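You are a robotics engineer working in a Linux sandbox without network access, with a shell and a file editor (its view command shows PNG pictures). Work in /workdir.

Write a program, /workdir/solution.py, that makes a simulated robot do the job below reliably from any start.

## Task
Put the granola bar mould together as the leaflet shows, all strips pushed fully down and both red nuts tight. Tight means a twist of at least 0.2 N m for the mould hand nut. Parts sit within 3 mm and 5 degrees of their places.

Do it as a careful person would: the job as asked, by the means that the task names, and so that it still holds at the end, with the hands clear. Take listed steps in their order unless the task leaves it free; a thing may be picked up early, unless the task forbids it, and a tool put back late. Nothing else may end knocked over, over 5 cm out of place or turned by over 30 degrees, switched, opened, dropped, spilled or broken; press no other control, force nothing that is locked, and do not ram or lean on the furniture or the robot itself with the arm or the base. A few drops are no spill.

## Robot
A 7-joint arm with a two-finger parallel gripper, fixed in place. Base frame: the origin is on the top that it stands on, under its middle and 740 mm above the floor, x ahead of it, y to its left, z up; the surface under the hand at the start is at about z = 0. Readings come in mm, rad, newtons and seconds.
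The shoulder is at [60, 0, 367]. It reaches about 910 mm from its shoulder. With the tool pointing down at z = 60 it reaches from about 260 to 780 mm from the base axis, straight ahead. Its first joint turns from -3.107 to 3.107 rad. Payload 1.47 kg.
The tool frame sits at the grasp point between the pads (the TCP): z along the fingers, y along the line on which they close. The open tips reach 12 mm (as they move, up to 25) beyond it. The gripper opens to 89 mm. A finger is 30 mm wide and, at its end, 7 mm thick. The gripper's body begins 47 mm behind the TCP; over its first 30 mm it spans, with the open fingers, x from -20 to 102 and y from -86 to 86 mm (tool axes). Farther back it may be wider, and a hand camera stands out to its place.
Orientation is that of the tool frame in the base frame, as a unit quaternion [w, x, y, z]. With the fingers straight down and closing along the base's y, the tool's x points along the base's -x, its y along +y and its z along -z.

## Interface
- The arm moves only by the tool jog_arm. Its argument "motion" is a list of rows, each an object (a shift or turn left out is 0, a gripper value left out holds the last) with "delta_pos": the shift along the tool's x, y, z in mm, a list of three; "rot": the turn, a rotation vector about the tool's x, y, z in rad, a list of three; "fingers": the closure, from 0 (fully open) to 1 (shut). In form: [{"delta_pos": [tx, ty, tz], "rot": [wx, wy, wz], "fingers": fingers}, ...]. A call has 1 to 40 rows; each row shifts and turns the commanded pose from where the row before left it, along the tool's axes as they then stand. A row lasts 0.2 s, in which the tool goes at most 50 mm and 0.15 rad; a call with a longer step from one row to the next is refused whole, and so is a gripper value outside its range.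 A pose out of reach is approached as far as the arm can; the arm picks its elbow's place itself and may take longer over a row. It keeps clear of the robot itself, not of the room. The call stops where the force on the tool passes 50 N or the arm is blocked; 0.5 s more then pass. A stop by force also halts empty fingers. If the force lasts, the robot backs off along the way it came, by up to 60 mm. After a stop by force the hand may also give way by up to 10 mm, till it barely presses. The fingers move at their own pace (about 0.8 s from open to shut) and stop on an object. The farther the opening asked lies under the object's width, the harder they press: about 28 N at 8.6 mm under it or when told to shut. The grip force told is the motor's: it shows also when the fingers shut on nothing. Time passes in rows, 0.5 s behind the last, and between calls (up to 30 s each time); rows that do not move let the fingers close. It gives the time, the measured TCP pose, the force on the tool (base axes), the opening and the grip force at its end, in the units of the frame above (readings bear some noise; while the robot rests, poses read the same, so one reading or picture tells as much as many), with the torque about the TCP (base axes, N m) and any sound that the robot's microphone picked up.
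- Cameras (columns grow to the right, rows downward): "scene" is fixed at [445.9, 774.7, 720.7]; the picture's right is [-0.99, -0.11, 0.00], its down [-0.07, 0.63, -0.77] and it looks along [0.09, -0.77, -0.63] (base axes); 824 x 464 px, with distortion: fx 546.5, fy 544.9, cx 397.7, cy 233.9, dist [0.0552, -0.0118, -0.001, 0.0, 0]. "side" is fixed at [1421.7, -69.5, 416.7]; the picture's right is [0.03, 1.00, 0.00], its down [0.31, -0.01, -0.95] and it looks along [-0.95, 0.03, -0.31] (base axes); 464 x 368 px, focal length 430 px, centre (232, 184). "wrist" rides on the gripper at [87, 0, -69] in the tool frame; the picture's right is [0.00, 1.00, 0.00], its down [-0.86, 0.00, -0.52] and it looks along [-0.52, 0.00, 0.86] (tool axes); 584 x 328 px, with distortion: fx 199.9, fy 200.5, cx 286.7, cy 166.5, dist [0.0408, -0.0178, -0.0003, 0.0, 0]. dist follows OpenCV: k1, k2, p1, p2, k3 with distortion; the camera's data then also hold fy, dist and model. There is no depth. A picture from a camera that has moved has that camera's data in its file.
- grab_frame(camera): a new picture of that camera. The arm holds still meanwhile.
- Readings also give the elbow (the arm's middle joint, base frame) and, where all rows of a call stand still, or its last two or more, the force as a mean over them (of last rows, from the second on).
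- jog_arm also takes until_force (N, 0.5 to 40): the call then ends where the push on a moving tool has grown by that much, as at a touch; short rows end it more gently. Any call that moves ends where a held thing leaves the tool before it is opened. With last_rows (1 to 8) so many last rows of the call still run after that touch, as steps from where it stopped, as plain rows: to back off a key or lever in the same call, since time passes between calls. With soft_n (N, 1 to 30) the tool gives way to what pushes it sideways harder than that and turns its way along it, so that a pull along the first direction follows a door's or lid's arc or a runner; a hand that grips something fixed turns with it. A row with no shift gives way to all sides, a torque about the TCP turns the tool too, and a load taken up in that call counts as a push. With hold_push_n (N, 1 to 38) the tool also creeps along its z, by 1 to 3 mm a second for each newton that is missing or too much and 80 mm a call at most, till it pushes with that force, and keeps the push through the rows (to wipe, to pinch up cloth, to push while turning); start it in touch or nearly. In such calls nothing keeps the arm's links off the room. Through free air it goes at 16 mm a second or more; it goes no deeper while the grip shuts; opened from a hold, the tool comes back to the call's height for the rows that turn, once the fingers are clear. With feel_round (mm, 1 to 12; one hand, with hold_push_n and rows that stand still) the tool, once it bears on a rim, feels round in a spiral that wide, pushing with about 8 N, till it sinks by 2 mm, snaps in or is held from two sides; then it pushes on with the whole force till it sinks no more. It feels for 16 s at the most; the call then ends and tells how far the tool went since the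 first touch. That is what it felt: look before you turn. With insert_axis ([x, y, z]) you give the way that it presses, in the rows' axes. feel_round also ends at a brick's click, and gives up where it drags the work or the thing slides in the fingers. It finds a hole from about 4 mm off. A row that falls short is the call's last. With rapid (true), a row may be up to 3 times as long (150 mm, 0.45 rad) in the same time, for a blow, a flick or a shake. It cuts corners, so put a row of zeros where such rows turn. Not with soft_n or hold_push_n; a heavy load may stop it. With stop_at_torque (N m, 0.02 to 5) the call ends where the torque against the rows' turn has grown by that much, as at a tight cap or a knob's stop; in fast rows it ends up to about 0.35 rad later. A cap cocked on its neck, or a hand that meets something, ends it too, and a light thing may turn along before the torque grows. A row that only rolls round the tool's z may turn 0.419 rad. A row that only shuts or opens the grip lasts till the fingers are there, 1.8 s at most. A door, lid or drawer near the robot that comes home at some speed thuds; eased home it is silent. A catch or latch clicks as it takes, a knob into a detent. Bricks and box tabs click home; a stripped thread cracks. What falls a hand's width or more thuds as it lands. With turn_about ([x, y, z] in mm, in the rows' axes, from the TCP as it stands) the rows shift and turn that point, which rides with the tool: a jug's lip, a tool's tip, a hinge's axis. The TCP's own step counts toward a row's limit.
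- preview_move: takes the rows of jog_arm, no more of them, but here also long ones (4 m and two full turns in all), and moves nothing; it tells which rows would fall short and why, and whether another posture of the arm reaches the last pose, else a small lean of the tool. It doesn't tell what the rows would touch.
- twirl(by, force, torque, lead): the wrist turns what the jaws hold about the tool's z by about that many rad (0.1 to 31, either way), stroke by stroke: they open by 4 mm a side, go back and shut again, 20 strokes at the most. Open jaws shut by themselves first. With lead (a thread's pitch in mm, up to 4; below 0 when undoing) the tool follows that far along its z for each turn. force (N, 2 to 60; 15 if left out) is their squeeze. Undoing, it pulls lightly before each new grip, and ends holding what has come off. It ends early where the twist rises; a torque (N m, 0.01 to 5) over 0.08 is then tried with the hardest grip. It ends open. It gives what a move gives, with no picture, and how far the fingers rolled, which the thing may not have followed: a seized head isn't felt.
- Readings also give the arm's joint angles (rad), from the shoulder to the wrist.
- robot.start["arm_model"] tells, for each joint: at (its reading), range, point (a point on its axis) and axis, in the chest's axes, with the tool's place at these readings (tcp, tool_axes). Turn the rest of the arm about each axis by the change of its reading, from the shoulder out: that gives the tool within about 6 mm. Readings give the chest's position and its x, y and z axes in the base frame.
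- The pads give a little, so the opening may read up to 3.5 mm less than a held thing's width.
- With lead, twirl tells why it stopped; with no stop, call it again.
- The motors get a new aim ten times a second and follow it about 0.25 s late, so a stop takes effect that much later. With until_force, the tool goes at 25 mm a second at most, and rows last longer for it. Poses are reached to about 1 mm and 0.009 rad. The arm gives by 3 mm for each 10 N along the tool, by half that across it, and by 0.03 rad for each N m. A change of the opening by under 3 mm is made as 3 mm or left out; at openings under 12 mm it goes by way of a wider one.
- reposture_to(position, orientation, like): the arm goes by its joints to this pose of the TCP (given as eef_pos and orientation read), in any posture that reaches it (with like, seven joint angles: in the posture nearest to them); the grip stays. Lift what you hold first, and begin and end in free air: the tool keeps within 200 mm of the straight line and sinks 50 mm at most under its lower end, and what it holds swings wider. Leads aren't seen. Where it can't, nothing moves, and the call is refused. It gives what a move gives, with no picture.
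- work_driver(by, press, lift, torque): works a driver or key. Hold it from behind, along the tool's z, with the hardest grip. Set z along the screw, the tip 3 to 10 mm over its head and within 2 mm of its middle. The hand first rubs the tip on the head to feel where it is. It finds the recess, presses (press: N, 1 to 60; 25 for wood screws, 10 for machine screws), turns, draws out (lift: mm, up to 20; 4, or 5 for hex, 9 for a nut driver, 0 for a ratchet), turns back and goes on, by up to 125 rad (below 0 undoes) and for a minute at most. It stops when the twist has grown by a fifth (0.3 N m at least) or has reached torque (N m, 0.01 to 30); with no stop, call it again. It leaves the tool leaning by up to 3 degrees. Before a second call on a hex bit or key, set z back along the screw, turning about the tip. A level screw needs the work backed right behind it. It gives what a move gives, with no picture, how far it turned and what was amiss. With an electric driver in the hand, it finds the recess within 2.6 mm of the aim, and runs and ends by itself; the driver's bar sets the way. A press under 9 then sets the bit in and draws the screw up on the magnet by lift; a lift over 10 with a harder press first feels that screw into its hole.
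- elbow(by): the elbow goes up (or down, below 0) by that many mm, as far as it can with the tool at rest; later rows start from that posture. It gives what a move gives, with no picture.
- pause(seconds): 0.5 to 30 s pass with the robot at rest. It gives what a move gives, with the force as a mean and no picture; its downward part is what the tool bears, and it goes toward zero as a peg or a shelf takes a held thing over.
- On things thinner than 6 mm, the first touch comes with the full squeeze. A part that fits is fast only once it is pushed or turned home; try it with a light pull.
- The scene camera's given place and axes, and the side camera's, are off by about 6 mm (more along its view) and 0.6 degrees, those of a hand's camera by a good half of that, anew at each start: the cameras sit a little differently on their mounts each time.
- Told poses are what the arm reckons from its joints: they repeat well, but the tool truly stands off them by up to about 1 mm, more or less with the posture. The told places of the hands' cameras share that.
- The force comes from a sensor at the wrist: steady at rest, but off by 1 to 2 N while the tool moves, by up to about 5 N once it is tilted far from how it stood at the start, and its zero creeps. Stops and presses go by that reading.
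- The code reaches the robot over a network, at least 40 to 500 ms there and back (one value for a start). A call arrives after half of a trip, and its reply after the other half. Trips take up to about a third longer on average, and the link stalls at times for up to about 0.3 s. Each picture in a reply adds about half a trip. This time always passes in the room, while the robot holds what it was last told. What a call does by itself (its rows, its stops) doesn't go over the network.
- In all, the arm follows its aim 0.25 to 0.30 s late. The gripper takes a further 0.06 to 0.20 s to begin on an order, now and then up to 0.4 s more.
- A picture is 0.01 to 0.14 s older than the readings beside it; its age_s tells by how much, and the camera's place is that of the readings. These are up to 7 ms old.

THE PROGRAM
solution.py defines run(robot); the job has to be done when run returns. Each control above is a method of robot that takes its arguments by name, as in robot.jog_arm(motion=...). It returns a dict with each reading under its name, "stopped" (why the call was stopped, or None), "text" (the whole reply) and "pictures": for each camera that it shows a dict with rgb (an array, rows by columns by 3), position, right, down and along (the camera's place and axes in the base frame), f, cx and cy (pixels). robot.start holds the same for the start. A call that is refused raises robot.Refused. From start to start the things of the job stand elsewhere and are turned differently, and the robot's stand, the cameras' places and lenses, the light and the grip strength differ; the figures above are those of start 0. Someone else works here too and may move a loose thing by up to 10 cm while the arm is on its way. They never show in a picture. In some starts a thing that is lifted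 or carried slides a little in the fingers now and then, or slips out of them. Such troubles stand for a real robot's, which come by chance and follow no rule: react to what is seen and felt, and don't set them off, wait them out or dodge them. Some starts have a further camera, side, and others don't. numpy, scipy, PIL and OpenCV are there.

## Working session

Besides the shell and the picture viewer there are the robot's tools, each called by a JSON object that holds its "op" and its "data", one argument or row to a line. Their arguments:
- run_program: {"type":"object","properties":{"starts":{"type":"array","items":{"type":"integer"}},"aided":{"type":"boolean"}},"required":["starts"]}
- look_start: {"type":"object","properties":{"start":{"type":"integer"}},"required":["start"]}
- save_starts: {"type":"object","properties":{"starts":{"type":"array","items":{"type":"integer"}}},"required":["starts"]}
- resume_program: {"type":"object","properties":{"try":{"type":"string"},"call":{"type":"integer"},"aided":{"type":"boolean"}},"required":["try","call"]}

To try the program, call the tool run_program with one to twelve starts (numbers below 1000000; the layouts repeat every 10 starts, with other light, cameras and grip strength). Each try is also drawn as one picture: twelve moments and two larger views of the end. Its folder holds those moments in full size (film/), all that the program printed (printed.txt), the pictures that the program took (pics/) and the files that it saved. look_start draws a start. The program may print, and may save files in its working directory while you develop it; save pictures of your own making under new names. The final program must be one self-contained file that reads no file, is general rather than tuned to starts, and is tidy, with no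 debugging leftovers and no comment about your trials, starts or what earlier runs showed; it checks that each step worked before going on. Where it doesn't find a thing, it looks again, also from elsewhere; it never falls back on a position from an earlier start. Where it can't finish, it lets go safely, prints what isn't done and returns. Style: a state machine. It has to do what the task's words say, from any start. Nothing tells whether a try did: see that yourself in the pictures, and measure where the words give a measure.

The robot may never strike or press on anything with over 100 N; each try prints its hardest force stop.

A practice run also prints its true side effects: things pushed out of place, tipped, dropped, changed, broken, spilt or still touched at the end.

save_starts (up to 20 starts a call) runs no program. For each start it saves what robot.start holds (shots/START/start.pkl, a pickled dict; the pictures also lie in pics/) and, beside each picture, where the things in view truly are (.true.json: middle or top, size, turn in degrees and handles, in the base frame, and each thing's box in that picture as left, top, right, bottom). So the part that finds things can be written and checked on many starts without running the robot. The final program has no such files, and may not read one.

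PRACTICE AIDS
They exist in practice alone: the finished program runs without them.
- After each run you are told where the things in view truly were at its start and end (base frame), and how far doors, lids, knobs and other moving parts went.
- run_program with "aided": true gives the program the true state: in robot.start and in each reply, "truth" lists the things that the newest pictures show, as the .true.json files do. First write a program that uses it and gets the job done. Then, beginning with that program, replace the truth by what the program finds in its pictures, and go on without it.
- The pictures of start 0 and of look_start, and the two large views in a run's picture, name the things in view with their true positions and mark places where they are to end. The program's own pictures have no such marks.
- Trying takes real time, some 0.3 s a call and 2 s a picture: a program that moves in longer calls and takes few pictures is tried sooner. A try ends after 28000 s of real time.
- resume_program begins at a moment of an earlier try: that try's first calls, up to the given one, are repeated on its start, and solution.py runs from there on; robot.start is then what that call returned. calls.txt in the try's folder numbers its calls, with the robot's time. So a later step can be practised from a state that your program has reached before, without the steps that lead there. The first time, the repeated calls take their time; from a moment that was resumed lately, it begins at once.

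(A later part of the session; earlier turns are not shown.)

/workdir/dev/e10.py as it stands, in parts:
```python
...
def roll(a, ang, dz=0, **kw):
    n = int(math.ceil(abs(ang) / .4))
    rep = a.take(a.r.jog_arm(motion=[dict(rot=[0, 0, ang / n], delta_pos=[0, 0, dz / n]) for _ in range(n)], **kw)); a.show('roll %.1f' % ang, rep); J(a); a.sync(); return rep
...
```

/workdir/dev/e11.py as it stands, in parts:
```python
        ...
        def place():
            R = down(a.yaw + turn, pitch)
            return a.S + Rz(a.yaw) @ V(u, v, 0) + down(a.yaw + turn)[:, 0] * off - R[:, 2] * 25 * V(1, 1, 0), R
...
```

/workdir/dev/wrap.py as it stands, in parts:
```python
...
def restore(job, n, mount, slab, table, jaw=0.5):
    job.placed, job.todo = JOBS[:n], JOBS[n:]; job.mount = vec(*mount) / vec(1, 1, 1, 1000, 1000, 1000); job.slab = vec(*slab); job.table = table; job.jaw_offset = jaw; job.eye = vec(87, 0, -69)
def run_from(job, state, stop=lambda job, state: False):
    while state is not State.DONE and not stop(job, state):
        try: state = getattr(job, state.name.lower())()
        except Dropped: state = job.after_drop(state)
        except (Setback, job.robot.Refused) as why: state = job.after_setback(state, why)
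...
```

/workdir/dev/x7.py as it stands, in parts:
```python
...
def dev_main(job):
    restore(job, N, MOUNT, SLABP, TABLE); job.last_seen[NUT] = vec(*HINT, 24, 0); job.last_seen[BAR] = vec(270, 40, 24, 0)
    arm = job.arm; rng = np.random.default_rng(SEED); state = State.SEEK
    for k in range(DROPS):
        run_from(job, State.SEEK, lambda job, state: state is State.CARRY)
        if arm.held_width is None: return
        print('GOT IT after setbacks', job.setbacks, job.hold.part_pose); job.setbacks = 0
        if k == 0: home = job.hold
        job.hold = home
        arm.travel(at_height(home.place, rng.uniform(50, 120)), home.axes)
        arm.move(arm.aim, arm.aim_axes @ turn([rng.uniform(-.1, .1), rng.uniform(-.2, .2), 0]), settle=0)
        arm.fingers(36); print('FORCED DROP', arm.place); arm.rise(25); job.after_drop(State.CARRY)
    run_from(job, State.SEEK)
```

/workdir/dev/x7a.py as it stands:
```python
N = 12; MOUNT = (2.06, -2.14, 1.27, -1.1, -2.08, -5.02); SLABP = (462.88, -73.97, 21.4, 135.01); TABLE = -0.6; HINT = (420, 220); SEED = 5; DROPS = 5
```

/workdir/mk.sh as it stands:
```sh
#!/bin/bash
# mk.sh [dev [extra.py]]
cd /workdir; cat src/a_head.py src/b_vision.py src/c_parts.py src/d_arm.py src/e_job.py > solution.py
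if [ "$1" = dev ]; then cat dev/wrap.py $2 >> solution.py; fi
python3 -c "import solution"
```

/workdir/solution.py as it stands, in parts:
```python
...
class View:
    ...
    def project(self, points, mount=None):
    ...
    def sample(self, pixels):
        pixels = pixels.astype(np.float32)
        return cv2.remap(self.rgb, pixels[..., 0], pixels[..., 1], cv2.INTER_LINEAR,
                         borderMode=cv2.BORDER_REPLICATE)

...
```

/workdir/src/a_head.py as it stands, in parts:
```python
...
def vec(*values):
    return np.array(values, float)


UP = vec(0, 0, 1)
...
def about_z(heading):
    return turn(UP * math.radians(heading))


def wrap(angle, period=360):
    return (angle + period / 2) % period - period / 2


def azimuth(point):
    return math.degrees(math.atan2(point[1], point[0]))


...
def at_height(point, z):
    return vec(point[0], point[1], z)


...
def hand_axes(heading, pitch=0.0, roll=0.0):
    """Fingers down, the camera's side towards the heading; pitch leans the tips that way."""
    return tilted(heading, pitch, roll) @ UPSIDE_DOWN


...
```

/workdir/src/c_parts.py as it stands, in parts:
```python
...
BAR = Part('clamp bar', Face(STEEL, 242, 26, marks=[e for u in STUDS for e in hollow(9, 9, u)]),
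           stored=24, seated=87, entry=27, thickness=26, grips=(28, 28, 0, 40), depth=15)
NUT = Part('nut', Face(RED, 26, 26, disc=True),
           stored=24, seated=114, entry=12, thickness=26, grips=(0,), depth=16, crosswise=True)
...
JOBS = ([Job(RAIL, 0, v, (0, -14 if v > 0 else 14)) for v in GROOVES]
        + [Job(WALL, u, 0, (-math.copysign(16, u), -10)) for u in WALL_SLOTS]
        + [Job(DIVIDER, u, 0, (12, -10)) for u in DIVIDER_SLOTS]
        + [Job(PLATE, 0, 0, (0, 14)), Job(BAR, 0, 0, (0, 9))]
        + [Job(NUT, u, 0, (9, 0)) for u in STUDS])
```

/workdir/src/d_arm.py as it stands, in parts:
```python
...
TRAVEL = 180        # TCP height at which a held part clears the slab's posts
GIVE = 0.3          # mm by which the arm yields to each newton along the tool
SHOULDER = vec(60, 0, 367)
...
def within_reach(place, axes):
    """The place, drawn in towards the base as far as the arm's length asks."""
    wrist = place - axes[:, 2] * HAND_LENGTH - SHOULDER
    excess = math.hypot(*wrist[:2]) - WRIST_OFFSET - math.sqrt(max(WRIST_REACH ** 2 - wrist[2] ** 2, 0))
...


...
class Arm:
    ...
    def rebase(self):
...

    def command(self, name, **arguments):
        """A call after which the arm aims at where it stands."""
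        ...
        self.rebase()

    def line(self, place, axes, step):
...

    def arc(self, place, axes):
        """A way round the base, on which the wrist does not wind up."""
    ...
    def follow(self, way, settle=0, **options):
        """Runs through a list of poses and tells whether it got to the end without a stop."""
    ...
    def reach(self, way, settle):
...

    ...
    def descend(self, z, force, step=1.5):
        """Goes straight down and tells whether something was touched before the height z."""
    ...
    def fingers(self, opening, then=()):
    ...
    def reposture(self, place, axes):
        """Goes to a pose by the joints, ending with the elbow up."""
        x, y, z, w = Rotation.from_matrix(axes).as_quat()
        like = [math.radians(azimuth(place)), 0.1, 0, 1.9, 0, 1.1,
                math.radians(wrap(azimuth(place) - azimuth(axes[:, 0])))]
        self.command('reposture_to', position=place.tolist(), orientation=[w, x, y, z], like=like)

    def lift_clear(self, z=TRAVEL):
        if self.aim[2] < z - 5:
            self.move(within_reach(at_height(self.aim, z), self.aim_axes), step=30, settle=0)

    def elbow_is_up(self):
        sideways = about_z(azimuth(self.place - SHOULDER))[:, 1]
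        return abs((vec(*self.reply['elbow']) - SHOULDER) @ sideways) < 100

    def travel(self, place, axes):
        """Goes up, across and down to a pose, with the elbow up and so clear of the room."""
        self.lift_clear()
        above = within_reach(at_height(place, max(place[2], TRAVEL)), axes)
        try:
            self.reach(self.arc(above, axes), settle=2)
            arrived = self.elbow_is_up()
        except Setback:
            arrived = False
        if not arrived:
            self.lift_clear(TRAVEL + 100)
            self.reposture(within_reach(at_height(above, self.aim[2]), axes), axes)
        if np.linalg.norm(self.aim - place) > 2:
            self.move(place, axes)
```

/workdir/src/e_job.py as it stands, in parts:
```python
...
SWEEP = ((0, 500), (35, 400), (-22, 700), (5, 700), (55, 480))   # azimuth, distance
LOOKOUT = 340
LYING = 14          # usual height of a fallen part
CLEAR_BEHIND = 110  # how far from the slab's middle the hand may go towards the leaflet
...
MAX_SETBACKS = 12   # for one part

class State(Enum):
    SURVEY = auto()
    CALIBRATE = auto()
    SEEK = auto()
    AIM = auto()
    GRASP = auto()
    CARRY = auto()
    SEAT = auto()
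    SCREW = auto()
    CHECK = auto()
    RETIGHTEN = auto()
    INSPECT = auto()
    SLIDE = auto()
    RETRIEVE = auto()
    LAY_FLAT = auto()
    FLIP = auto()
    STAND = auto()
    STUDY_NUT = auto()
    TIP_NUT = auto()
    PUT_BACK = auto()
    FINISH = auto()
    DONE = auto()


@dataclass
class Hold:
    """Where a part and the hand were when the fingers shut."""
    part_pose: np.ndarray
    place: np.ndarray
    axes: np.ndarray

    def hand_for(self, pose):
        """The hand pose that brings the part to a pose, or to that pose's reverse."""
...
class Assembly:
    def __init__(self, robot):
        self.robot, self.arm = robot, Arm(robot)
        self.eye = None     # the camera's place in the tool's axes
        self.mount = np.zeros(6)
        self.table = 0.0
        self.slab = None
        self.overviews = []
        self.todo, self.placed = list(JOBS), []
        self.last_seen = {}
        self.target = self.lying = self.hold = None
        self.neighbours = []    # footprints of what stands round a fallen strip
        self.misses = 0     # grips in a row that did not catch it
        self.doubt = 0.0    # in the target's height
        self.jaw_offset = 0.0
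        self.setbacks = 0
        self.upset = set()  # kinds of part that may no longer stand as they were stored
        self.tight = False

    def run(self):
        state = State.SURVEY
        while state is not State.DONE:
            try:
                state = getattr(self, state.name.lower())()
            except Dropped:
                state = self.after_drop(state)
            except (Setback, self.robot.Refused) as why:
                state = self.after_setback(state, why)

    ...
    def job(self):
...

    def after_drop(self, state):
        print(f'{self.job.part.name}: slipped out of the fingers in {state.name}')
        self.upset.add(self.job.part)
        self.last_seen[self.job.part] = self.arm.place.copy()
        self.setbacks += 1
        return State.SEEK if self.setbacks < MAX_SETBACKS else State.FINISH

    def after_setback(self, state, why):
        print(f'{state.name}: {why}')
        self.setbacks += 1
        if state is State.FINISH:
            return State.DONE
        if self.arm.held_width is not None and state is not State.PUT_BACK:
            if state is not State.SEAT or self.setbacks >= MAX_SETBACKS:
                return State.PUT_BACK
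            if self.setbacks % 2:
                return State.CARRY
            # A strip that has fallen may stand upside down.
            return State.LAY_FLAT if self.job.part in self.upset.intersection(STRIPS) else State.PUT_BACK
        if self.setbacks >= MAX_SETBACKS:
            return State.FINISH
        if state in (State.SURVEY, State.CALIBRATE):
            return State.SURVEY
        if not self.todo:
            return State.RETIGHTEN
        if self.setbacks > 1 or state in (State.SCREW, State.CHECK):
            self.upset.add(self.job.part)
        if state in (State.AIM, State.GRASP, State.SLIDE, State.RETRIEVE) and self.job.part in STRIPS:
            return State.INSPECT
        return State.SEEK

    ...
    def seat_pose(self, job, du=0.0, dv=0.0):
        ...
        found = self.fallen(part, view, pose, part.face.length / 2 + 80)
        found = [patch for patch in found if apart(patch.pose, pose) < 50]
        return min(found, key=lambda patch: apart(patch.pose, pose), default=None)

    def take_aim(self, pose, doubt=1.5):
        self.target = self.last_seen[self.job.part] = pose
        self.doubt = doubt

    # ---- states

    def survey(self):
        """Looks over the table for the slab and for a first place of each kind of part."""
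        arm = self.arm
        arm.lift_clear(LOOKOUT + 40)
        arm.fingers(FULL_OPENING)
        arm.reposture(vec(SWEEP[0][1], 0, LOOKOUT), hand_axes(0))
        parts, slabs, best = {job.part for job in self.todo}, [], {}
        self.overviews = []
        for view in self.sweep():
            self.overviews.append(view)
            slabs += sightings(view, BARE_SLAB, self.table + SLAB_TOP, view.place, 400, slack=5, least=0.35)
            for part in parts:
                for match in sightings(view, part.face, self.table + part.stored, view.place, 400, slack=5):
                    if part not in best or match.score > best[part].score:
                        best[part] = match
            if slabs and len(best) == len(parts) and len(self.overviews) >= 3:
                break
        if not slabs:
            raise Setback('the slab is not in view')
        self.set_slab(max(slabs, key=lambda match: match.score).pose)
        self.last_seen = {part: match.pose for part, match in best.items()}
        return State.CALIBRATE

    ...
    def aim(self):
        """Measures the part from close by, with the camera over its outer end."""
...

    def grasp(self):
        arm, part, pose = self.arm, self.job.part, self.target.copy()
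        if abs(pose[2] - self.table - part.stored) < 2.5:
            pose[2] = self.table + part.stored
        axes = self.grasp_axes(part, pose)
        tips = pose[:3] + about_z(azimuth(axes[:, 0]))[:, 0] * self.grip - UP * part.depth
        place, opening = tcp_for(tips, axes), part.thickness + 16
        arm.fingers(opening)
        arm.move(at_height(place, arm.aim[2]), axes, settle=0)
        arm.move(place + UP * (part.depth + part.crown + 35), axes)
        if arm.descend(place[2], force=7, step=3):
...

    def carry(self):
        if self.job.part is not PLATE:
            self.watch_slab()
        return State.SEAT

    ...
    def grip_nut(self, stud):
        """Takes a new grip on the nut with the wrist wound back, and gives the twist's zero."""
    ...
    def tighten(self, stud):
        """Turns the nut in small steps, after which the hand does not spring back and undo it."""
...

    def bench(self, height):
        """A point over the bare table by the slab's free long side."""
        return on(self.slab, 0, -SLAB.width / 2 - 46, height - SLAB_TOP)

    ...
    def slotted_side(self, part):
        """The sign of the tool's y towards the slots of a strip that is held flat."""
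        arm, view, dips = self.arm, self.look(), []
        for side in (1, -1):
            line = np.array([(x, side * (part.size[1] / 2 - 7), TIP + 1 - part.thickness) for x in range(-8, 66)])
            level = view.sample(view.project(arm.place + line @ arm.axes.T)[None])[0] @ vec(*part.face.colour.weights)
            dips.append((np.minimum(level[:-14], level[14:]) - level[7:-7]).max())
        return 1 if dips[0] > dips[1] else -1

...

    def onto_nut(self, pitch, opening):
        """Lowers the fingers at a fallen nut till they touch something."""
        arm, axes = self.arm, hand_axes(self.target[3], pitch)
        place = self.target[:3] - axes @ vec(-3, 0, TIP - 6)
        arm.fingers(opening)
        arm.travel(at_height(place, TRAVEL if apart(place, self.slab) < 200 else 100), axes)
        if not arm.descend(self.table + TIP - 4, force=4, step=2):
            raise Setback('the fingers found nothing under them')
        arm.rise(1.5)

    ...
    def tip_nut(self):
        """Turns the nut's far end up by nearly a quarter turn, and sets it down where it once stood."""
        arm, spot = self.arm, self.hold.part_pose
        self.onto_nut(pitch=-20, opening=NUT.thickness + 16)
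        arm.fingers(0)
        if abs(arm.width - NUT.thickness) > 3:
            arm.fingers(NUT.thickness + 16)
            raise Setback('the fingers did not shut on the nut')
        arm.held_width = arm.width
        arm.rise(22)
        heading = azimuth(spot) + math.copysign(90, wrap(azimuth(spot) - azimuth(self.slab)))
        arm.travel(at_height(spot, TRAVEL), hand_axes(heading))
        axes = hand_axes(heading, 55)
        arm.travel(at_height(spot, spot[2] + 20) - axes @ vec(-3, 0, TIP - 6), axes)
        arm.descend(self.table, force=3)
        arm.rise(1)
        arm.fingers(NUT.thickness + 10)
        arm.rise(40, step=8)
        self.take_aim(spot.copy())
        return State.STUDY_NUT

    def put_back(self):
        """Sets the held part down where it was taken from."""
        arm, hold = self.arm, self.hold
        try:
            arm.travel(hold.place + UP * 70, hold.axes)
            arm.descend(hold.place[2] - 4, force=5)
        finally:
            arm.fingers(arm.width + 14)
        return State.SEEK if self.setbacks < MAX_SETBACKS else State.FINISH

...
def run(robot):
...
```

```bash
cd /workdir; python3 - <<'EOF'
def sub(path, a, b):
    s=open(path).read(); assert s.count(a)==1, (path,a); open(path,'w').write(s.replace(a,b))
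D,E='src/d_arm.py','src/e_job.py'
sub(D,'''        """Goes to a pose by the joints, ending with the elbow up."""''','''        """Goes to a pose by the joints, ending with the elbow up; tells whether there was a way."""''')
sub(D,'''        self.command('reposture_to', position=place.tolist(), orientation=[w, x, y, z], like=like)
''','''        try:
            self.command('reposture_to', position=place.tolist(), orientation=[w, x, y, z], like=like)
        except self.robot.Refused:
            return False
        return True

    def unwind(self, bearing):
        """Takes an easy posture high over the table."""
        self.reposture(about_z(bearing) @ vec(500, 0, LOOKOUT), hand_axes(bearing))
''')
sub(D,'''            self.lift_clear(TRAVEL + 100)
            self.reposture(within_reach(at_height(above, self.aim[2]), axes), axes)
''','''            z = max(self.aim[2], TRAVEL + 100)
            self.follow(self.line(within_reach(at_height(self.aim, z), self.aim_axes), self.aim_axes, step=30))
            self.rebase()
            if not self.reposture(within_reach(at_height(above, z), axes), axes):
                self.unwind(azimuth(place))
                self.reach(self.arc(above, axes), settle=2)
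''')
sub(D,'''GIVE = 0.3 ''','''LOOKOUT = 340       # TCP height for pictures of the table
GIVE = 0.3 ''')
sub(E,'''LOOKOUT = 340
''','')
sub(E,'''        arm.reposture(vec(SWEEP[0][1], 0, LOOKOUT), hand_axes(0))
''','''        arm.unwind(0)
''')
sub(E,'''        self.onto_nut(pitch=-20, opening=NUT.thickness + 16)
''','''        inward = abs(wrap(self.target[3] - azimuth(self.target))) > 110
        self.onto_nut(pitch=0 if inward else -20, opening=NUT.thickness + 16)
''')
sub(E,'''        """Sets the held part down where it was taken from."""
        arm, hold = self.arm, self.hold
        try:
            arm.travel(hold.place + UP * 70, hold.axes)
            arm.descend(hold.place[2] - 4, force=5)
        finally:
            arm.fingers(arm.width + 14)
''','''        """Sets the held part down where it was taken from or, failing that, where the hand gets to."""
        arm, hold = self.arm, self.hold
        try:
            arm.travel(hold.place + UP * 70, hold.axes)
        except Setback as why:
            print(f'PUT_BACK: {why}')
        arm.descend(hold.place[2] - 4, force=5)
        arm.fingers(arm.width + 14)
''')
EOF
sed -i 's/SEED = 5/SEED = 8/; s/DROPS = 5/DROPS = 6/' dev/x7a.py; sed -i 's/rng.uniform(50, 120)/rng.uniform(50, 100)/' dev/x7.py; ./mk.sh dev "dev/x7.py dev/x7a.py"
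```

```text
(no output)
```

{"op": "resume_program", "data": {
  "try": "043_start55",
  "call": 775
}}

```text
start 55: the program ran to its end; ended at 2706 s after 586 calls; force stops 0; side effects: none; picture: runs/046_start55/film.png
truly, at the start (base frame, mm): end wall middle [782.0, -162.0, 19.0], turned 137.0 degrees; bar divider middle [761.0, -184.0, 19.0], turned 137.0 degrees; end wall middle [740.0, -207.0, 19.0], turned 137.0 degrees; bar divider middle [718.0, -230.0, 19.0], turned 137.0 degrees; bar divider middle [697.0, -252.0, 19.0], turned 137.0 degrees; bar divider middle [676.0, -275.0, 19.0], turned 137.0 degrees; long rail middle [655.0, -298.0, 22.0], turned 137.0 degrees; long rail middle [634.0, -321.0, 22.0], turned 137.0 degrees; long rail middle [613.0, -343.0, 22.0], turned 137.0 degrees; pressing plate middle [323.0, 175.0, 21.0], turned 140.0 degrees; clamp bar middle [240.0, 101.0, 20.0], turned 140.0 degrees; mould hand nut middle [420.0, 220.0, 14.0], turned 140.0 degrees; mould hand nut middle [352.0, 278.0, 14.0], turned 140.0 degrees; bar mould leaflet middle [325.0, -266.0, 133.0], turned 135.0 degrees; bar mould slab middle [463.0, -74.0, 53.0], turned 135.0 degrees
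truly, at the end (base frame, mm): end wall middle [403.0, -14.0, 37.0], turned -135.0 degrees; bar divider middle [498.0, -108.0, 37.0], turned -135.0 degrees; end wall middle [522.0, -133.0, 37.0], turned -135.0 degrees; bar divider middle [451.0, -62.0, 37.0], turned -135.0 degrees; bar divider middle [428.0, -39.0, 37.0], turned -135.0 degrees; bar divider middle [475.0, -85.0, 37.0], turned -135.0 degrees; long rail middle [426.0, -111.0, 34.0], turned 135.0 degrees; long rail middle [500.0, -37.0, 34.0], turned 135.0 degrees; long rail middle [463.0, -74.0, 34.0], turned 135.0 degrees; pressing plate middle [463.0, -74.0, 62.0], turned 135.0 degrees; clamp bar middle [462.0, -75.0, 83.0], turned 135.0 degrees; mould hand nut middle [540.0, -151.0, 97.0], turned 68.0 degrees; mould hand nut middle [386.0, 3.0, 97.0], turned 131.0 degrees; bar mould slab middle [463.0, -74.0, 53.0], turned 135.0 degrees; bar mould fittings tray middle [298.0, 159.0, 8.0], turned 138.0 degrees; bar mould leaflet middle [325.0, -266.0, 133.0], turned 135.0 degrees
FORCED DROP [421.1 218.5  72.1]
nut: slipped out of the fingers in CARRY
GOT IT after setbacks 1 [424.96 214.88  23.42 -17.83]
FORCED DROP [420.8 218.9  73.7]
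nut: slipped out of the fingers in CARRY
GOT IT after setbacks 1 [420.08 220.86  23.41 -17.49]
FORCED DROP [420.3 219.2  59.5]
nut: slipped out of the fingers in CARRY
GOT IT after setbacks 1 [422.91 218.73  23.42 -17.61]
FORCED DROP [420.4 218.5  70.7]
nut: slipped out of the fingers in CARRY
nut turned with 0.46 N m
nut turned with 0.55 N m
the mould is put together
```

```bash
cd /workdir; head -2 runs/045_start55/calls.txt; tail -2 runs/045_start55/calls.txt; grep -c "blocked\|no way" runs/046_start55/out.txt; cat > dev/x8.py <<'EOF'
def dev_main(job):
    restore(job, 13, MOUNT, SLABP, TABLE); arm = job.arm
    for k in (-1, -2):
        stud = job.seat_pose(JOBS[k]); arm.travel(at_height(stud, TRAVEL), hand_axes(azimuth(stud)))
        if k == -1: job.tighten(stud); continue
        zero = job.grip_nut(stud); T = []
        for _ in range(12):
            arm.roll(-0.02, step=0.02); T.append(round(arm.reply['torque'][2] - zero, 2))
        print('undo', T); arm.fingers(40)
    arm.lift_clear(280)
EOF
./mk.sh dev "dev/x8.py dev/x7a.py"
```

```text
1 1.6 s jog_arm
2 2.7 s jog_arm
1277 2557.4 s jog_arm
1278 2559.6 s jog_arm
0
```

{"op": "resume_program", "data": {
  "try": "045_start55",
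  "call": 1278
}}

```text
start 55: the program ran to its end; ended at 2572 s after 9 calls; force stops 0; side effects: none; picture: runs/047_start55/film.png
truly, at the start (base frame, mm): end wall middle [782.0, -162.0, 19.0], turned 137.0 degrees; bar divider middle [761.0, -184.0, 19.0], turned 137.0 degrees; end wall middle [740.0, -207.0, 19.0], turned 137.0 degrees; bar divider middle [718.0, -230.0, 19.0], turned 137.0 degrees; bar divider middle [697.0, -252.0, 19.0], turned 137.0 degrees; bar divider middle [676.0, -275.0, 19.0], turned 137.0 degrees; long rail middle [655.0, -298.0, 22.0], turned 137.0 degrees; long rail middle [634.0, -321.0, 22.0], turned 137.0 degrees; long rail middle [613.0, -343.0, 22.0], turned 137.0 degrees; pressing plate middle [323.0, 175.0, 21.0], turned 140.0 degrees; clamp bar middle [240.0, 101.0, 20.0], turned 140.0 degrees; mould hand nut middle [420.0, 220.0, 14.0], turned 140.0 degrees; mould hand nut middle [352.0, 278.0, 14.0], turned 140.0 degrees; bar mould leaflet middle [325.0, -266.0, 133.0], turned 135.0 degrees; bar mould slab middle [463.0, -74.0, 53.0], turned 135.0 degrees
truly, at the end (base frame, mm): end wall middle [403.0, -14.0, 37.0], turned -135.0 degrees; bar divider middle [498.0, -109.0, 37.0], turned -135.0 degrees; end wall middle [522.0, -133.0, 37.0], turned -135.0 degrees; bar divider middle [451.0, -62.0, 37.0], turned -135.0 degrees; bar divider middle [428.0, -39.0, 37.0], turned -135.0 degrees; bar divider middle [475.0, -85.0, 37.0], turned -135.0 degrees; long rail middle [426.0, -111.0, 34.0], turned 135.0 degrees; long rail middle [500.0, -37.0, 34.0], turned 135.0 degrees; long rail middle [463.0, -74.0, 34.0], turned 135.0 degrees; pressing plate middle [464.0, -74.0, 62.0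], turned 135.0 degrees; clamp bar middle [462.0, -75.0, 83.0], turned 135.0 degrees; mould hand nut middle [280.0, 87.0, 14.0], turned -59.0 degrees; mould hand nut middle [386.0, 3.0, 97.0], turned 134.0 degrees; bar mould slab middle [463.0, -74.0, 53.0], turned 135.0 degrees; bar mould parts tray middle [699.0, -252.0, 7.0], turned 137.0 degrees; bar mould leaflet middle [325.0, -266.0, 133.0], turned 135.0 degrees
Traceback (most recent call last):
<run_path>.Setback: the nut is not on its stud
```

```bash
cd /workdir; cat > dev/x8.py <<'EOF'
def dev_main(job):
    restore(job, N, MOUNT, SLABP, TABLE); job.last_seen[NUT] = vec(*HINT, 24, 0); job.last_seen[BAR] = vec(270, 40, 24, 0); arm = job.arm
    job.setbacks = 1
    run_from(job, State.SEEK)
    for k in (-1, -2):
        stud = job.seat_pose(JOBS[k]); arm.travel(at_height(stud, TRAVEL), hand_axes(azimuth(stud)))
        zero = job.grip_nut(stud); T = []
        for _ in range(16):
            arm.roll(-0.015, step=0.02); T.append(round(arm.reply['torque'][2] - zero, 2))
        print('undo', T); arm.fingers(40)
    arm.lift_clear(280)
EOF
./mk.sh dev "dev/x8.py dev/x7a.py"
```

```text
(no output)
```

{"op": "resume_program", "data": {
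  "try": "043_start55",
  "call": 775
}}

```text
start 55: the program ran to its end; ended at 1840 s after 164 calls; force stops 0; side effects: none; picture: runs/048_start55/film.png
truly, at the start (base frame, mm): end wall middle [782.0, -162.0, 19.0], turned 137.0 degrees; bar divider middle [761.0, -184.0, 19.0], turned 137.0 degrees; end wall middle [740.0, -207.0, 19.0], turned 137.0 degrees; bar divider middle [718.0, -230.0, 19.0], turned 137.0 degrees; bar divider middle [697.0, -252.0, 19.0], turned 137.0 degrees; bar divider middle [676.0, -275.0, 19.0], turned 137.0 degrees; long rail middle [655.0, -298.0, 22.0], turned 137.0 degrees; long rail middle [634.0, -321.0, 22.0], turned 137.0 degrees; long rail middle [613.0, -343.0, 22.0], turned 137.0 degrees; pressing plate middle [323.0, 175.0, 21.0], turned 140.0 degrees; clamp bar middle [240.0, 101.0, 20.0], turned 140.0 degrees; mould hand nut middle [420.0, 220.0, 14.0], turned 140.0 degrees; mould hand nut middle [352.0, 278.0, 14.0], turned 140.0 degrees; bar mould leaflet middle [325.0, -266.0, 133.0], turned 135.0 degrees; bar mould slab middle [463.0, -74.0, 53.0], turned 135.0 degrees
truly, at the end (base frame, mm): end wall middle [403.0, -15.0, 37.0], turned -135.0 degrees; bar divider middle [498.0, -108.0, 37.0], turned -135.0 degrees; end wall middle [522.0, -133.0, 37.0], turned -135.0 degrees; bar divider middle [450.0, -62.0, 37.0], turned -135.0 degrees; bar divider middle [427.0, -39.0, 37.0], turned -135.0 degrees; bar divider middle [474.0, -85.0, 37.0], turned -135.0 degrees; long rail middle [426.0, -111.0, 34.0], turned 135.0 degrees; long rail middle [499.0, -37.0, 34.0], turned 135.0 degrees; long rail middle [463.0, -74.0, 34.0], turned 135.0 degrees; pressing plate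 middle [463.0, -74.0, 62.0], turned 135.0 degrees; clamp bar middle [462.0, -74.0, 83.0], turned 135.0 degrees; mould hand nut middle [540.0, -151.0, 97.0], turned -164.0 degrees; mould hand nut middle [385.0, 3.0, 97.0], turned 139.0 degrees; bar mould slab middle [462.0, -74.0, 53.0], turned 135.0 degrees; bar mould fittings tray middle [297.0, 165.0, 8.0], turned 139.0 degrees; bar mould leaflet middle [325.0, -266.0, 133.0], turned 135.0 degrees
nut turned with 0.44 N m
nut turned with 0.53 N m
the mould is put together
undo [-0.35, -0.4, -0.38, -0.39, -0.29, -0.33, -0.35, -0.31, -0.34, -0.33, -0.28, -0.12, -0.13, -0.2, -0.24, -0.2]
undo [-0.35, -0.41, -0.5, -0.37, -0.5, -0.43, -0.46, -0.29, -0.26, -0.25, -0.29, -0.25, -0.37, -0.34, -0.09, -0.28]
```

```bash
cd /workdir; python3 - <<'EOF'
def sub(path, a, b, n=1):
    s=open(path).read(); assert s.count(a)==n, (path,a,s.count(a)); open(path,'w').write(s.replace(a,b))
A,D,E='src/a_head.py','src/d_arm.py','src/e_job.py'
sub(E,'''    def after_drop(self, state):''','''    def retry(self, state):
        """Counts a setback, and gives up after too many."""
        self.setbacks += 1
        return state if self.setbacks < MAX_SETBACKS else State.FINISH

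    def after_drop(self, state):''')
sub(E,'''        self.setbacks += 1
        return State.SEEK if self.setbacks < MAX_SETBACKS else State.FINISH
''','''        return self.retry(State.SEEK)
''')
sub(E,'''        self.setbacks += 1
        return State.INSPECT if self.setbacks < MAX_SETBACKS else State.FINISH
''','''        return self.retry(State.INSPECT)
''',2)
sub(E,'''        self.take_aim(spot.copy())
        return State.STUDY_NUT
''','''        self.take_aim(spot.copy())
        return self.retry(State.STUDY_NUT)
''')
s=open(E).read()
i=s.index('class State(Enum):'); j=s.index('@dataclass\nclass Hold')
s=s[:i]+'''class State(Enum):
    """Each state but DONE is a method of Assembly that gives the next state."""
    # Once at the start
    SURVEY = auto()
    CALIBRATE = auto()
    # For each part
    SEEK = auto()
    AIM = auto()
    GRASP = auto()
    CARRY = auto()
    SEAT = auto()
    SCREW = auto()
    CHECK = auto()
    # For a part that does not go in
    PUT_BACK = auto()
    # For a fallen strip
    INSPECT = auto()
    SLIDE = auto()
    RETRIEVE = auto()
    LAY_FLAT = auto()
    FLIP = auto()
    STAND = auto()
    # For a fallen nut
    STUDY_NUT = auto()
    TIP_NUT = auto()
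    # At the end
    RETIGHTEN = auto()
    FINISH = auto()
    DONE = auto()


'''+s[j:]
i=s.index("        self.eye = None"); j=s.index("    def run(self):")
s=s[:i]+'''        self.eye = None             # the camera's place in the tool's axes
        self.mount = np.zeros(6)    # correction of the camera's told mount
        self.jaw_offset = 0.0       # of a held strip from the TCP, as the camera sees it
        self.table = 0.0            # height
        self.slab = None            # pose of its top
        self.overviews = []
        self.todo, self.placed = list(JOBS), []
        self.last_seen = {}
        self.target = None          # pose of the part to take
        self.doubt = 0.0            # in the target's height
        self.hold = None
        self.setbacks = 0
        self.upset = set()          # kinds of part that may no longer stand as they were stored
        self.lying = None           # middle and axes of a fallen strip
        self.neighbours = []        # footprints of what stands round it
        self.misses = 0             # grips in a row that did not catch it
        self.tight = False

'''+s[j:]
open(E,'w').write(s)
sub(E,'''            level = view.sample(view.project(arm.place + line @ arm.axes.T)[None])[0] @ vec(*part.face.colour.weights)
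''','''            pixels = view.project(arm.place + line @ arm.axes.T)
            level = view.sample(pixels[None])[0] @ vec(*part.face.colour.weights)
''')
sub(E,"    # ---- states\n","    # ---- the assembly itself\n")
sub(E,"    def bench(self, height):","    # ---- standing a fallen strip up again\n\n    def bench(self, height):")
sub(E,"    def onto_nut(self,","    # ---- righting a fallen nut\n\n    def onto_nut(self,")
sub(E,"    def put_back(self):","    # ---- letting go\n\n    def put_back(self):")
sub(E,'''    def grasp(self):
''','''    def grasp(self):
        """Takes the part, and checks by the opening and by a picture that it is held."""
''')
sub(E,'''    def carry(self):
''','''    def carry(self):
        """Brings the part over the slab and sees that the slab is still in its place."""
''')
sub(E,'''    def after_setback(self, state, why):
''','''    def after_setback(self, state, why):
        """The state from which to try again."""
''')
EOF
./mk.sh; awk 'length>116{print FILENAME": "FNR": "length}' solution.py; wc -l solution.py; grep -n "print(\|open(\|truth\|pickle" solution.py; python3 - <<'EOF'
import ast,re
s=open('/workdir/solution.py').read(); t=ast.parse(s)
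names={n.name for n in ast.walk(t) if isinstance(n,(ast.FunctionDef,ast.ClassDef))}|{x.id for n in t.body if isinstance(n,ast.Assign) for x in n.targets if isinstance(x,ast.Name)}
print('unused:',[n for n in names if len(re.findall(r'\b%s\b'%n,s,re.I))<2])
for f in ast.walk(t):
    if isinstance(f,ast.FunctionDef):
        st={n.id for n in ast.walk(f) if isinstance(n,ast.Name) and isinstance(n.ctx,ast.Store)}|{a.arg for a in f.args.args}; ld={n.id for n in ast.walk(f) if isinstance(n,ast.Name) and isinstance(n.ctx,ast.Load)}
        if st-ld-{'_','self'}: print(f.name, st-ld)
EOF
grep -n "#" solution.py | grep -v "# ---" | cut -c1-150 | head -60; rm -rf src_v7; cp -r src src_v7
```

```text
1418 solution.py
61:def footprint(pose, length, width):
762:        print(f'{self.job.part.name}: slipped out of the fingers in {state.name}')
769:        print(f'{state.name}: {why}')
1089:        print(f'nut turned with {twist:.2f} N m')
1139:        print(f'{part.name} is in place')
1184:        aside, found = about_z(self.target[3])[:, 1], [footprint(self.slab, SLAB.length, SLAB.width)]
1185:        if overlap(footprint(self.target, 1, 1), found[0]):
1191:                    found.append(footprint(match.pose, kind.face.length, kind.thickness))
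1196:        fingers = footprint([*on(self.target, along), self.target[3]], PAD_WIDTH + 2, self.job.part.size[1] + 40)
1400:            print(f'PUT_BACK: {why}')
1407:            print('not done:', ', '.join(job.part.name for job in self.todo))
1409:            print('not done: the last check that both nuts are tight')
1411:            print('the mould is put together')
unused: []
96:    red: tuple      # log(R / G)
97:    blue: tuple     # log(B / G)
412:    face: Face          # the upper face that it is found by
413:    stored: float       # height of that face as the part stands on its tray
414:    seated: float       # and in the mould
415:    entry: float        # how far it sinks into the mould once it lines up
416:    thickness: float    # between the pads
417:    grips: tuple        # places to take it by, try after try, from its middle towards the camera
418:    depth: float        # of the finger tips under the face
420:    crown: float = 0.0  # height of a handle over the face
430:# Cross strips are gripped where the fingers pass between two rails, and above the tray's pegs.
463:TIP = 25            # from the TCP to the ends of nearly shut fingers
465:TRAVEL = 180        # TCP height at which a held part clears the slab's posts
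466:LOOKOUT = 340       # TCP height for pictures of the table
467:GIVE = 0.3          # mm by which the arm yields to each newton along the tool
469:WRIST_REACH = 630   # from the shoulder, with the elbow still bent
471:HAND_LENGTH = 247   # from the wrist to the TCP
556:        # At rest in free air the reading tells more about the aim than the sum of many rows does.
567:        if not self.follow(way, settle) and 'left' in self.stopped:     # a loss that is known already
658:SWEEP = ((0, 500), (35, 400), (-22, 700), (5, 700), (55, 480))   # azimuth, distance
659:LYING = 14          # usual height of a fallen part
660:CLEAR_BEHIND = 110  # how far from the slab's middle the hand may go towards the leaflet
662:FLIP_ROLL = 117     # degrees from straight down
663:STROKE = 3.2        # rad
664:FIRM_TWIST = 0.4    # N m, aimed at
665:LEAST_TWIST = 0.28  # N m, accepted
666:MAX_SETBACKS = 12   # for one part
671:    # Once at the start
674:    # For each part
682:    # For a part that does not go in
684:    # For a fallen strip
691:    # For a fallen nut
694:    # At the end
717:        self.eye = None             # the camera's place in the tool's axes
718:        self.mount = np.zeros(6)    # correction of the camera's told mount
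719:        self.jaw_offset = 0.0       # of a held strip from the TCP, as the camera sees it
720:        self.table = 0.0            # height
721:        self.slab = None            # pose of its top
725:        self.target = None          # pose of the part to take
726:        self.doubt = 0.0            # in the target's height
729:        self.upset = set()          # kinds of part that may no longer stand as they were stored
730:        self.lying = None           # middle and axes of a fallen strip
731:        self.neighbours = []        # footprints of what stands round it
732:        self.misses = 0             # grips in a row that did not catch it
778:            # A strip that has fallen may stand upside down.
873:        if part is RAIL:        # the slab's marble and the steel bar are just as pale
953:        if part is PLATE:       # once held, it hides the slab
1013:            arm.fingers(opening)    # something else is between the pads as well
1019:        # The pads have centred and turned the part; along them it is where it was measured.
1028:        if math.hypot(*pose[:2]) < 300:     # it may reach under the edge of the robot's stand
1258:            arm.move(arm.aim - UP * 7, step=3)      # the pads have caught the tray as well
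1299:        spin = math.pi if (self.slotted_side(part) > 0) == part.crosswise else 0.0    # foot downwards
```

{"op": "run_program", "data": {
  "starts": [160,161,162,163,164,165]
}}

```text
start 160: the program ran to its end; ended at 1086 s after 591 calls; force stops 0; side effects: none; picture: runs/049_start160/film.png
truly, at the start (base frame, mm): end wall middle [779.0, -174.0, 19.0], turned 132.0 degrees; bar divider middle [756.0, -195.0, 19.0], turned 132.0 degrees; end wall middle [733.0, -216.0, 19.0], turned 132.0 degrees; bar divider middle [710.0, -236.0, 19.0], turned 132.0 degrees; bar divider middle [687.0, -257.0, 19.0], turned 132.0 degrees; bar divider middle [664.0, -278.0, 19.0], turned 132.0 degrees; long rail middle [641.0, -299.0, 22.0], turned 132.0 degrees; long rail middle [618.0, -319.0, 22.0], turned 132.0 degrees; long rail middle [595.0, -340.0, 22.0], turned 132.0 degrees; pressing plate middle [307.0, 192.0, 21.0], turned 140.0 degrees; clamp bar middle [225.0, 117.0, 20.0], turned 140.0 degrees; mould hand nut middle [404.0, 239.0, 14.0], turned 140.0 degrees; mould hand nut middle [335.0, 296.0, 14.0], turned 140.0 degrees; bar mould slab middle [463.0, -74.0, 53.0], turned 135.0 degrees; bar mould leaflet middle [283.0, -246.0, 133.0], turned 137.0 degrees; bar mould fittings tray middle [283.0, 186.0, 8.0], turned 140.0 degrees
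truly, at the end (base frame, mm): end wall middle [403.0, -15.0, 37.0], turned -135.0 degrees; bar divider middle [499.0, -109.0, 37.0], turned -135.0 degrees; end wall middle [523.0, -133.0, 37.0], turned -135.0 degrees; bar divider middle [452.0, -62.0, 37.0], turned -135.0 degrees; bar divider middle [428.0, -39.0, 37.0], turned -135.0 degrees; bar divider middle [475.0, -86.0, 37.0], turned -135.0 degrees; long rail middle [463.0, -74.0, 34.0], turned 135.0 degrees; long rail middle [500.0, -38.0, 34.0], turned 135.0 degrees; long rail middle [427.0, -111.0, 34.0], turned 135.0 degrees; pressing plate middle [463.0, -74.0, 62.0], turned 135.0 degrees; clamp bar middle [463.0, -74.0, 83.0], turned 135.0 degrees; mould hand nut middle [385.0, 2.0, 97.0], turned 138.0 degrees; mould hand nut middle [540.0, -151.0, 97.0], turned 132.0 degrees; bar mould slab middle [463.0, -74.0, 53.0], turned 135.0 degrees; bar mould leaflet middle [283.0, -246.0, 133.0], turned 137.0 degrees; bar mould fittings tray middle [283.0, 186.0, 8.0], turned 140.0 degrees
long rail is in place
long rail is in place
long rail is in place
end wall is in place
end wall is in place
divider is in place
divider is in place
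divider is in place
divider is in place
pressing plate is in place
clamp bar is in place
nut turned with 0.42 N m
nut is in place
nut turned with 0.42 N m
nut is in place
nut turned with 0.47 N m
the mould is put together

start 161: the program ran to its end; ended at 1241 s after 630 calls; force stops 0; side effects: none; picture: runs/049_start161/film.png
truly, at the start (base frame, mm): end wall middle [796.0, -198.0, 19.0], turned 130.0 degrees; bar divider middle [772.0, -218.0, 19.0], turned 130.0 degrees; end wall middle [748.0, -237.0, 19.0], turned 130.0 degrees; bar divider middle [724.0, -257.0, 19.0], turned 130.0 degrees; bar divider middle [700.0, -277.0, 19.0], turned 130.0 degrees; bar divider middle [676.0, -297.0, 19.0], turned 130.0 degrees; long rail middle [652.0, -316.0, 22.0], turned 130.0 degrees; long rail middle [628.0, -336.0, 22.0], turned 130.0 degrees; long rail middle [605.0, -356.0, 22.0], turned 130.0 degrees; pressing plate middle [301.0, 189.0, 21.0], turned 138.0 degrees; clamp bar middle [216.0, 118.0, 20.0], turned 138.0 degrees; mould hand nut middle [400.0, 231.0, 14.0], turned 138.0 degrees; mould hand nut middle [334.0, 292.0, 14.0], turned 138.0 degrees; bar mould leaflet middle [295.0, -279.0, 133.0], turned 134.0 degrees; bar mould parts tray middle [700.0, -277.0, 7.0], turned 130.0 degrees; bar mould slab middle [463.0, -74.0, 53.0], turned 135.0 degrees
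truly, at the end (base frame, mm): end wall middle [403.0, -15.0, 37.0], turned -135.0 degrees; bar divider middle [497.0, -109.0, 37.0], turned -135.0 degrees; end wall middle [522.0, -133.0, 37.0], turned -135.0 degrees; bar divider middle [474.0, -86.0, 37.0], turned -135.0 degrees; bar divider middle [450.0, -62.0, 37.0], turned -135.0 degrees; bar divider middle [427.0, -39.0, 37.0], turned -135.0 degrees; long rail middle [499.0, -37.0, 34.0], turned 135.0 degrees; long rail middle [426.0, -111.0, 34.0], turned 135.0 degrees; long rail middle [462.0, -74.0, 34.0], turned 135.0 degrees; pressing plate middle [462.0, -74.0, 62.0], turned 135.0 degrees; clamp bar middle [462.0, -74.0, 83.0], turned 135.0 degrees; mould hand nut middle [540.0, -151.0, 97.0], turned 139.0 degrees; mould hand nut middle [385.0, 3.0, 97.0], turned 83.0 degrees; bar mould slab middle [463.0, -74.0, 53.0], turned 135.0 degrees; bar mould fittings tray middle [277.0, 184.0, 8.0], turned 138.0 degrees; bar mould leaflet middle [295.0, -279.0, 133.0], turned 134.0 degrees
long rail is in place
long rail is in place
long rail is in place
end wall is in place
end wall is in place
divider is in place
divider is in place
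divider is in place
divider is in place
pressing plate is in place
clamp bar is in place
nut turned with 0.37 N m
nut is in place
nut turned with 0.41 N m
nut is in place
nut turned with 0.44 N m
the mould is put together

start 162: the program ran to its end; ended at 1127 s after 617 calls; force stops 0; side effects: none; picture: runs/049_start162/film.png
truly, at the start (base frame, mm): end wall middle [769.0, -154.0, 19.0], turned 140.0 degrees; bar divider middle [749.0, -178.0, 19.0], turned 140.0 degrees; end wall middle [729.0, -201.0, 19.0], turned 140.0 degrees; bar divider middle [708.0, -225.0, 19.0], turned 140.0 degrees; bar divider middle [688.0, -249.0, 19.0], turned 140.0 degrees; bar divider middle [668.0, -272.0, 19.0], turned 140.0 degrees; long rail middle [648.0, -296.0, 22.0], turned 140.0 degrees; long rail middle [628.0, -319.0, 22.0], turned 140.0 degrees; long rail middle [608.0, -343.0, 22.0], turned 140.0 degrees; pressing plate middle [306.0, 165.0, 21.0], turned 123.0 degrees; clamp bar middle [205.0, 118.0, 20.0], turned 123.0 degrees; mould hand nut middle [412.0, 181.0, 14.0], turned 123.0 degrees; mould hand nut middle [363.0, 257.0, 14.0], turned 123.0 degrees; bar mould leaflet middle [289.0, -258.0, 133.0], turned 134.0 degrees; bar mould slab middle [463.0, -74.0, 53.0], turned 135.0 degrees; bar mould parts tray middle [688.0, -249.0, 7.0], turned 140.0 degrees
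truly, at the end (base frame, mm): end wall middle [403.0, -15.0, 37.0], turned -135.0 degrees; bar divider middle [497.0, -109.0, 37.0], turned -135.0 degrees; end wall middle [522.0, -133.0, 37.0], turned -135.0 degrees; bar divider middle [474.0, -85.0, 37.0], turned -135.0 degrees; bar divider middle [428.0, -39.0, 37.0], turned -135.0 degrees; bar divider middle [451.0, -62.0, 37.0], turned -135.0 degrees; long rail middle [499.0, -37.0, 34.0], turned 135.0 degrees; long rail middle [426.0, -111.0, 34.0], turned 135.0 degrees; long rail middle [462.0, -74.0, 34.0], turned 135.0 degrees; pressing plate middle [463.0, -75.0, 62.0], turned 135.0 degrees; clamp bar middle [463.0, -75.0, 83.0], turned 135.0 degrees; mould hand nut middle [386.0, 3.0, 97.0], turned 130.0 degrees; mould hand nut middle [540.0, -151.0, 97.0], turned 121.0 degrees; bar mould slab middle [463.0, -74.0, 53.0], turned 135.0 degrees; bar mould leaflet middle [289.0, -258.0, 133.0], turned 134.0 degrees; bar mould fittings tray middle [281.0, 167.0, 8.0], turned 123.0 degrees
long rail is in place
long rail is in place
long rail is in place
end wall is in place
end wall is in place
divider is in place
divider is in place
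divider is in place
divider is in place
pressing plate is in place
clamp bar is in place
nut turned with 0.41 N m
nut is in place
nut turned with 0.42 N m
nut is in place
nut turned with 0.39 N m
the mould is put together

start 163: the program ran to its end; ended at 1040 s after 584 calls; force stops 0; side effects: none; picture: runs/049_start163/film.png
truly, at the start (base frame, mm): end wall middle [797.0, -187.0, 19.0], turned 133.0 degrees; bar divider middle [774.0, -208.0, 19.0], turned 133.0 degrees; end wall middle [751.0, -229.0, 19.0], turned 133.0 degrees; bar divider middle [729.0, -250.0, 19.0], turned 133.0 degrees; bar divider middle [706.0, -271.0, 19.0], turned 133.0 degrees; bar divider middle [683.0, -293.0, 19.0], turned 133.0 degrees; long rail middle [660.0, -314.0, 22.0], turned 133.0 degrees; long rail middle [638.0, -335.0, 22.0], turned 133.0 degrees; long rail middle [615.0, -356.0, 22.0], turned 133.0 degrees; pressing plate middle [295.0, 159.0, 21.0], turned 134.0 degrees; clamp bar middle [205.0, 94.0, 20.0], turned 134.0 degrees; mould hand nut middle [396.0, 195.0, 14.0], turned 134.0 degrees; mould hand nut middle [334.0, 259.0, 14.0], turned 134.0 degrees; bar mould leaflet middle [306.0, -295.0, 133.0], turned 130.0 degrees; bar mould slab middle [463.0, -74.0, 53.0], turned 135.0 degrees
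truly, at the end (base frame, mm): end wall middle [522.0, -133.0, 37.0], turned -135.0 degrees; bar divider middle [498.0, -109.0, 37.0], turned -135.0 degrees; end wall middle [403.0, -15.0, 37.0], turned -135.0 degrees; bar divider middle [450.0, -62.0, 37.0], turned -135.0 degrees; bar divider middle [474.0, -86.0, 37.0], turned -135.0 degrees; bar divider middle [427.0, -39.0, 37.0], turned -135.0 degrees; long rail middle [426.0, -111.0, 34.0], turned 135.0 degrees; long rail middle [499.0, -37.0, 34.0], turned 135.0 degrees; long rail middle [462.0, -74.0, 34.0], turned 135.0 degrees; pressing plate middle [463.0, -74.0, 62.0], turned 135.0 degrees; clamp bar middle [463.0, -74.0, 83.0], turned 135.0 degrees; mould hand nut middle [540.0, -151.0, 97.0], turned 140.0 degrees; mould hand nut middle [385.0, 3.0, 97.0], turned 127.0 degrees; bar mould slab middle [463.0, -74.0, 53.0], turned 135.0 degrees; bar mould fittings tray middle [270.0, 156.0, 8.0], turned 134.0 degrees; bar mould leaflet middle [306.0, -295.0, 133.0], turned 130.0 degrees
long rail is in place
long rail is in place
long rail is in place
end wall is in place
end wall is in place
divider is in place
divider is in place
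divider is in place
divider is in place
pressing plate is in place
clamp bar is in place
nut turned with 0.49 N m
nut is in place
nut turned with 0.46 N m
nut is in place
nut turned with 0.49 N m
the mould is put together

start 164: the program ran to its end; ended at 1251 s after 600 calls; force stops 0; side effects: none; picture: runs/049_start164/film.png
truly, at the start (base frame, mm): end wall middle [779.0, -160.0, 19.0], turned 137.0 degrees; bar divider middle [758.0, -183.0, 19.0], turned 137.0 degrees; end wall middle [736.0, -205.0, 19.0], turned 137.0 degrees; bar divider middle [715.0, -228.0, 19.0], turned 137.0 degrees; bar divider middle [694.0, -250.0, 19.0], turned 137.0 degrees; bar divider middle [673.0, -273.0, 19.0], turned 137.0 degrees; long rail middle [651.0, -296.0, 22.0], turned 137.0 degrees; long rail middle [630.0, -318.0, 22.0], turned 137.0 degrees; long rail middle [609.0, -341.0, 22.0], turned 137.0 degrees; pressing plate middle [303.0, 154.0, 21.0], turned 137.0 degrees; clamp bar middle [216.0, 85.0, 20.0], turned 137.0 degrees; mould hand nut middle [403.0, 195.0, 14.0], turned 137.0 degrees; mould hand nut middle [337.0, 257.0, 14.0], turned 137.0 degrees; bar mould leaflet middle [303.0, -283.0, 133.0], turned 133.0 degrees; bar mould slab middle [463.0, -74.0, 53.0], turned 135.0 degrees
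truly, at the end (base frame, mm): end wall middle [403.0, -16.0, 37.0], turned -135.0 degrees; bar divider middle [498.0, -110.0, 37.0], turned -135.0 degrees; end wall middle [522.0, -134.0, 37.0], turned -135.0 degrees; bar divider middle [475.0, -87.0, 37.0], turned -135.0 degrees; bar divider middle [428.0, -40.0, 37.0], turned -135.0 degrees; bar divider middle [451.0, -63.0, 37.0], turned -135.0 degrees; long rail middle [500.0, -38.0, 34.0], turned 135.0 degrees; long rail middle [463.0, -75.0, 34.0], turned 135.0 degrees; long rail middle [426.0, -112.0, 34.0], turned 135.0 degrees; pressing plate middle [463.0, -75.0, 62.0], turned 135.0 degrees; clamp bar middle [463.0, -74.0, 83.0], turned 135.0 degrees; mould hand nut middle [386.0, 3.0, 97.0], turned 139.0 degrees; mould hand nut middle [540.0, -151.0, 97.0], turned 140.0 degrees; bar mould slab middle [463.0, -74.0, 53.0], turned 135.0 degrees; bar mould fittings tray middle [278.0, 150.0, 8.0], turned 137.0 degrees; bar mould leaflet middle [303.0, -283.0, 133.0], turned 133.0 degrees
long rail is in place
long rail is in place
long rail is in place
end wall is in place
end wall is in place
divider is in place
divider is in place
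divider is in place
divider is in place
pressing plate is in place
clamp bar is in place
nut turned with 0.51 N m
nut is in place
nut turned with 0.43 N m
nut is in place
nut turned with 0.46 N m
the mould is put together

start 165: the program ran to its end; ended at 1104 s after 587 calls; force stops 0; side effects: none; picture: runs/049_start165/film.png
truly, at the start (base frame, mm): end wall middle [786.0, -159.0, 19.0], turned 136.0 degrees; bar divider middle [764.0, -182.0, 19.0], turned 136.0 degrees; end wall middle [743.0, -204.0, 19.0], turned 136.0 degrees; bar divider middle [722.0, -226.0, 19.0], turned 136.0 degrees; bar divider middle [700.0, -249.0, 19.0], turned 136.0 degrees; bar divider middle [679.0, -271.0, 19.0], turned 136.0 degrees; long rail middle [657.0, -294.0, 22.0], turned 136.0 degrees; long rail middle [636.0, -316.0, 22.0], turned 136.0 degrees; long rail middle [615.0, -339.0, 22.0], turned 136.0 degrees; pressing plate middle [323.0, 175.0, 21.0], turned 140.0 degrees; clamp bar middle [240.0, 101.0, 20.0], turned 140.0 degrees; mould hand nut middle [420.0, 220.0, 14.0], turned 140.0 degrees; mould hand nut middle [352.0, 278.0, 14.0], turned 140.0 degrees; bar mould leaflet middle [316.0, -262.0, 133.0], turned 144.0 degrees; bar mould slab middle [463.0, -74.0, 53.0], turned 135.0 degrees
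truly, at the end (base frame, mm): end wall middle [522.0, -133.0, 37.0], turned -135.0 degrees; bar divider middle [498.0, -108.0, 37.0], turned -135.0 degrees; end wall middle [403.0, -15.0, 37.0], turned -135.0 degrees; bar divider middle [428.0, -39.0, 37.0], turned -135.0 degrees; bar divider middle [475.0, -85.0, 37.0], turned -135.0 degrees; bar divider middle [451.0, -62.0, 37.0], turned -135.0 degrees; long rail middle [463.0, -74.0, 34.0], turned 135.0 degrees; long rail middle [426.0, -110.0, 34.0], turned 135.0 degrees; long rail middle [500.0, -37.0, 34.0], turned 135.0 degrees; pressing plate middle [464.0, -74.0, 62.0], turned 135.0 degrees; clamp bar middle [463.0, -75.0, 83.0], turned 135.0 degrees; mould hand nut middle [540.0, -151.0, 97.0], turned 141.0 degrees; mould hand nut middle [386.0, 3.0, 97.0], turned 130.0 degrees; bar mould slab middle [463.0, -74.0, 53.0], turned 135.0 degrees; bar mould leaflet middle [316.0, -262.0, 133.0], turned 144.0 degrees; bar mould fittings tray middle [298.0, 169.0, 8.0], turned 140.0 degrees
long rail is in place
long rail is in place
long rail is in place
end wall is in place
end wall is in place
divider is in place
divider is in place
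divider is in place
divider is in place
pressing plate is in place
clamp bar is in place
nut turned with 0.45 N m
nut is in place
nut turned with 0.50 N m
nut is in place
nut turned with 0.52 N m
the mould is put together
```

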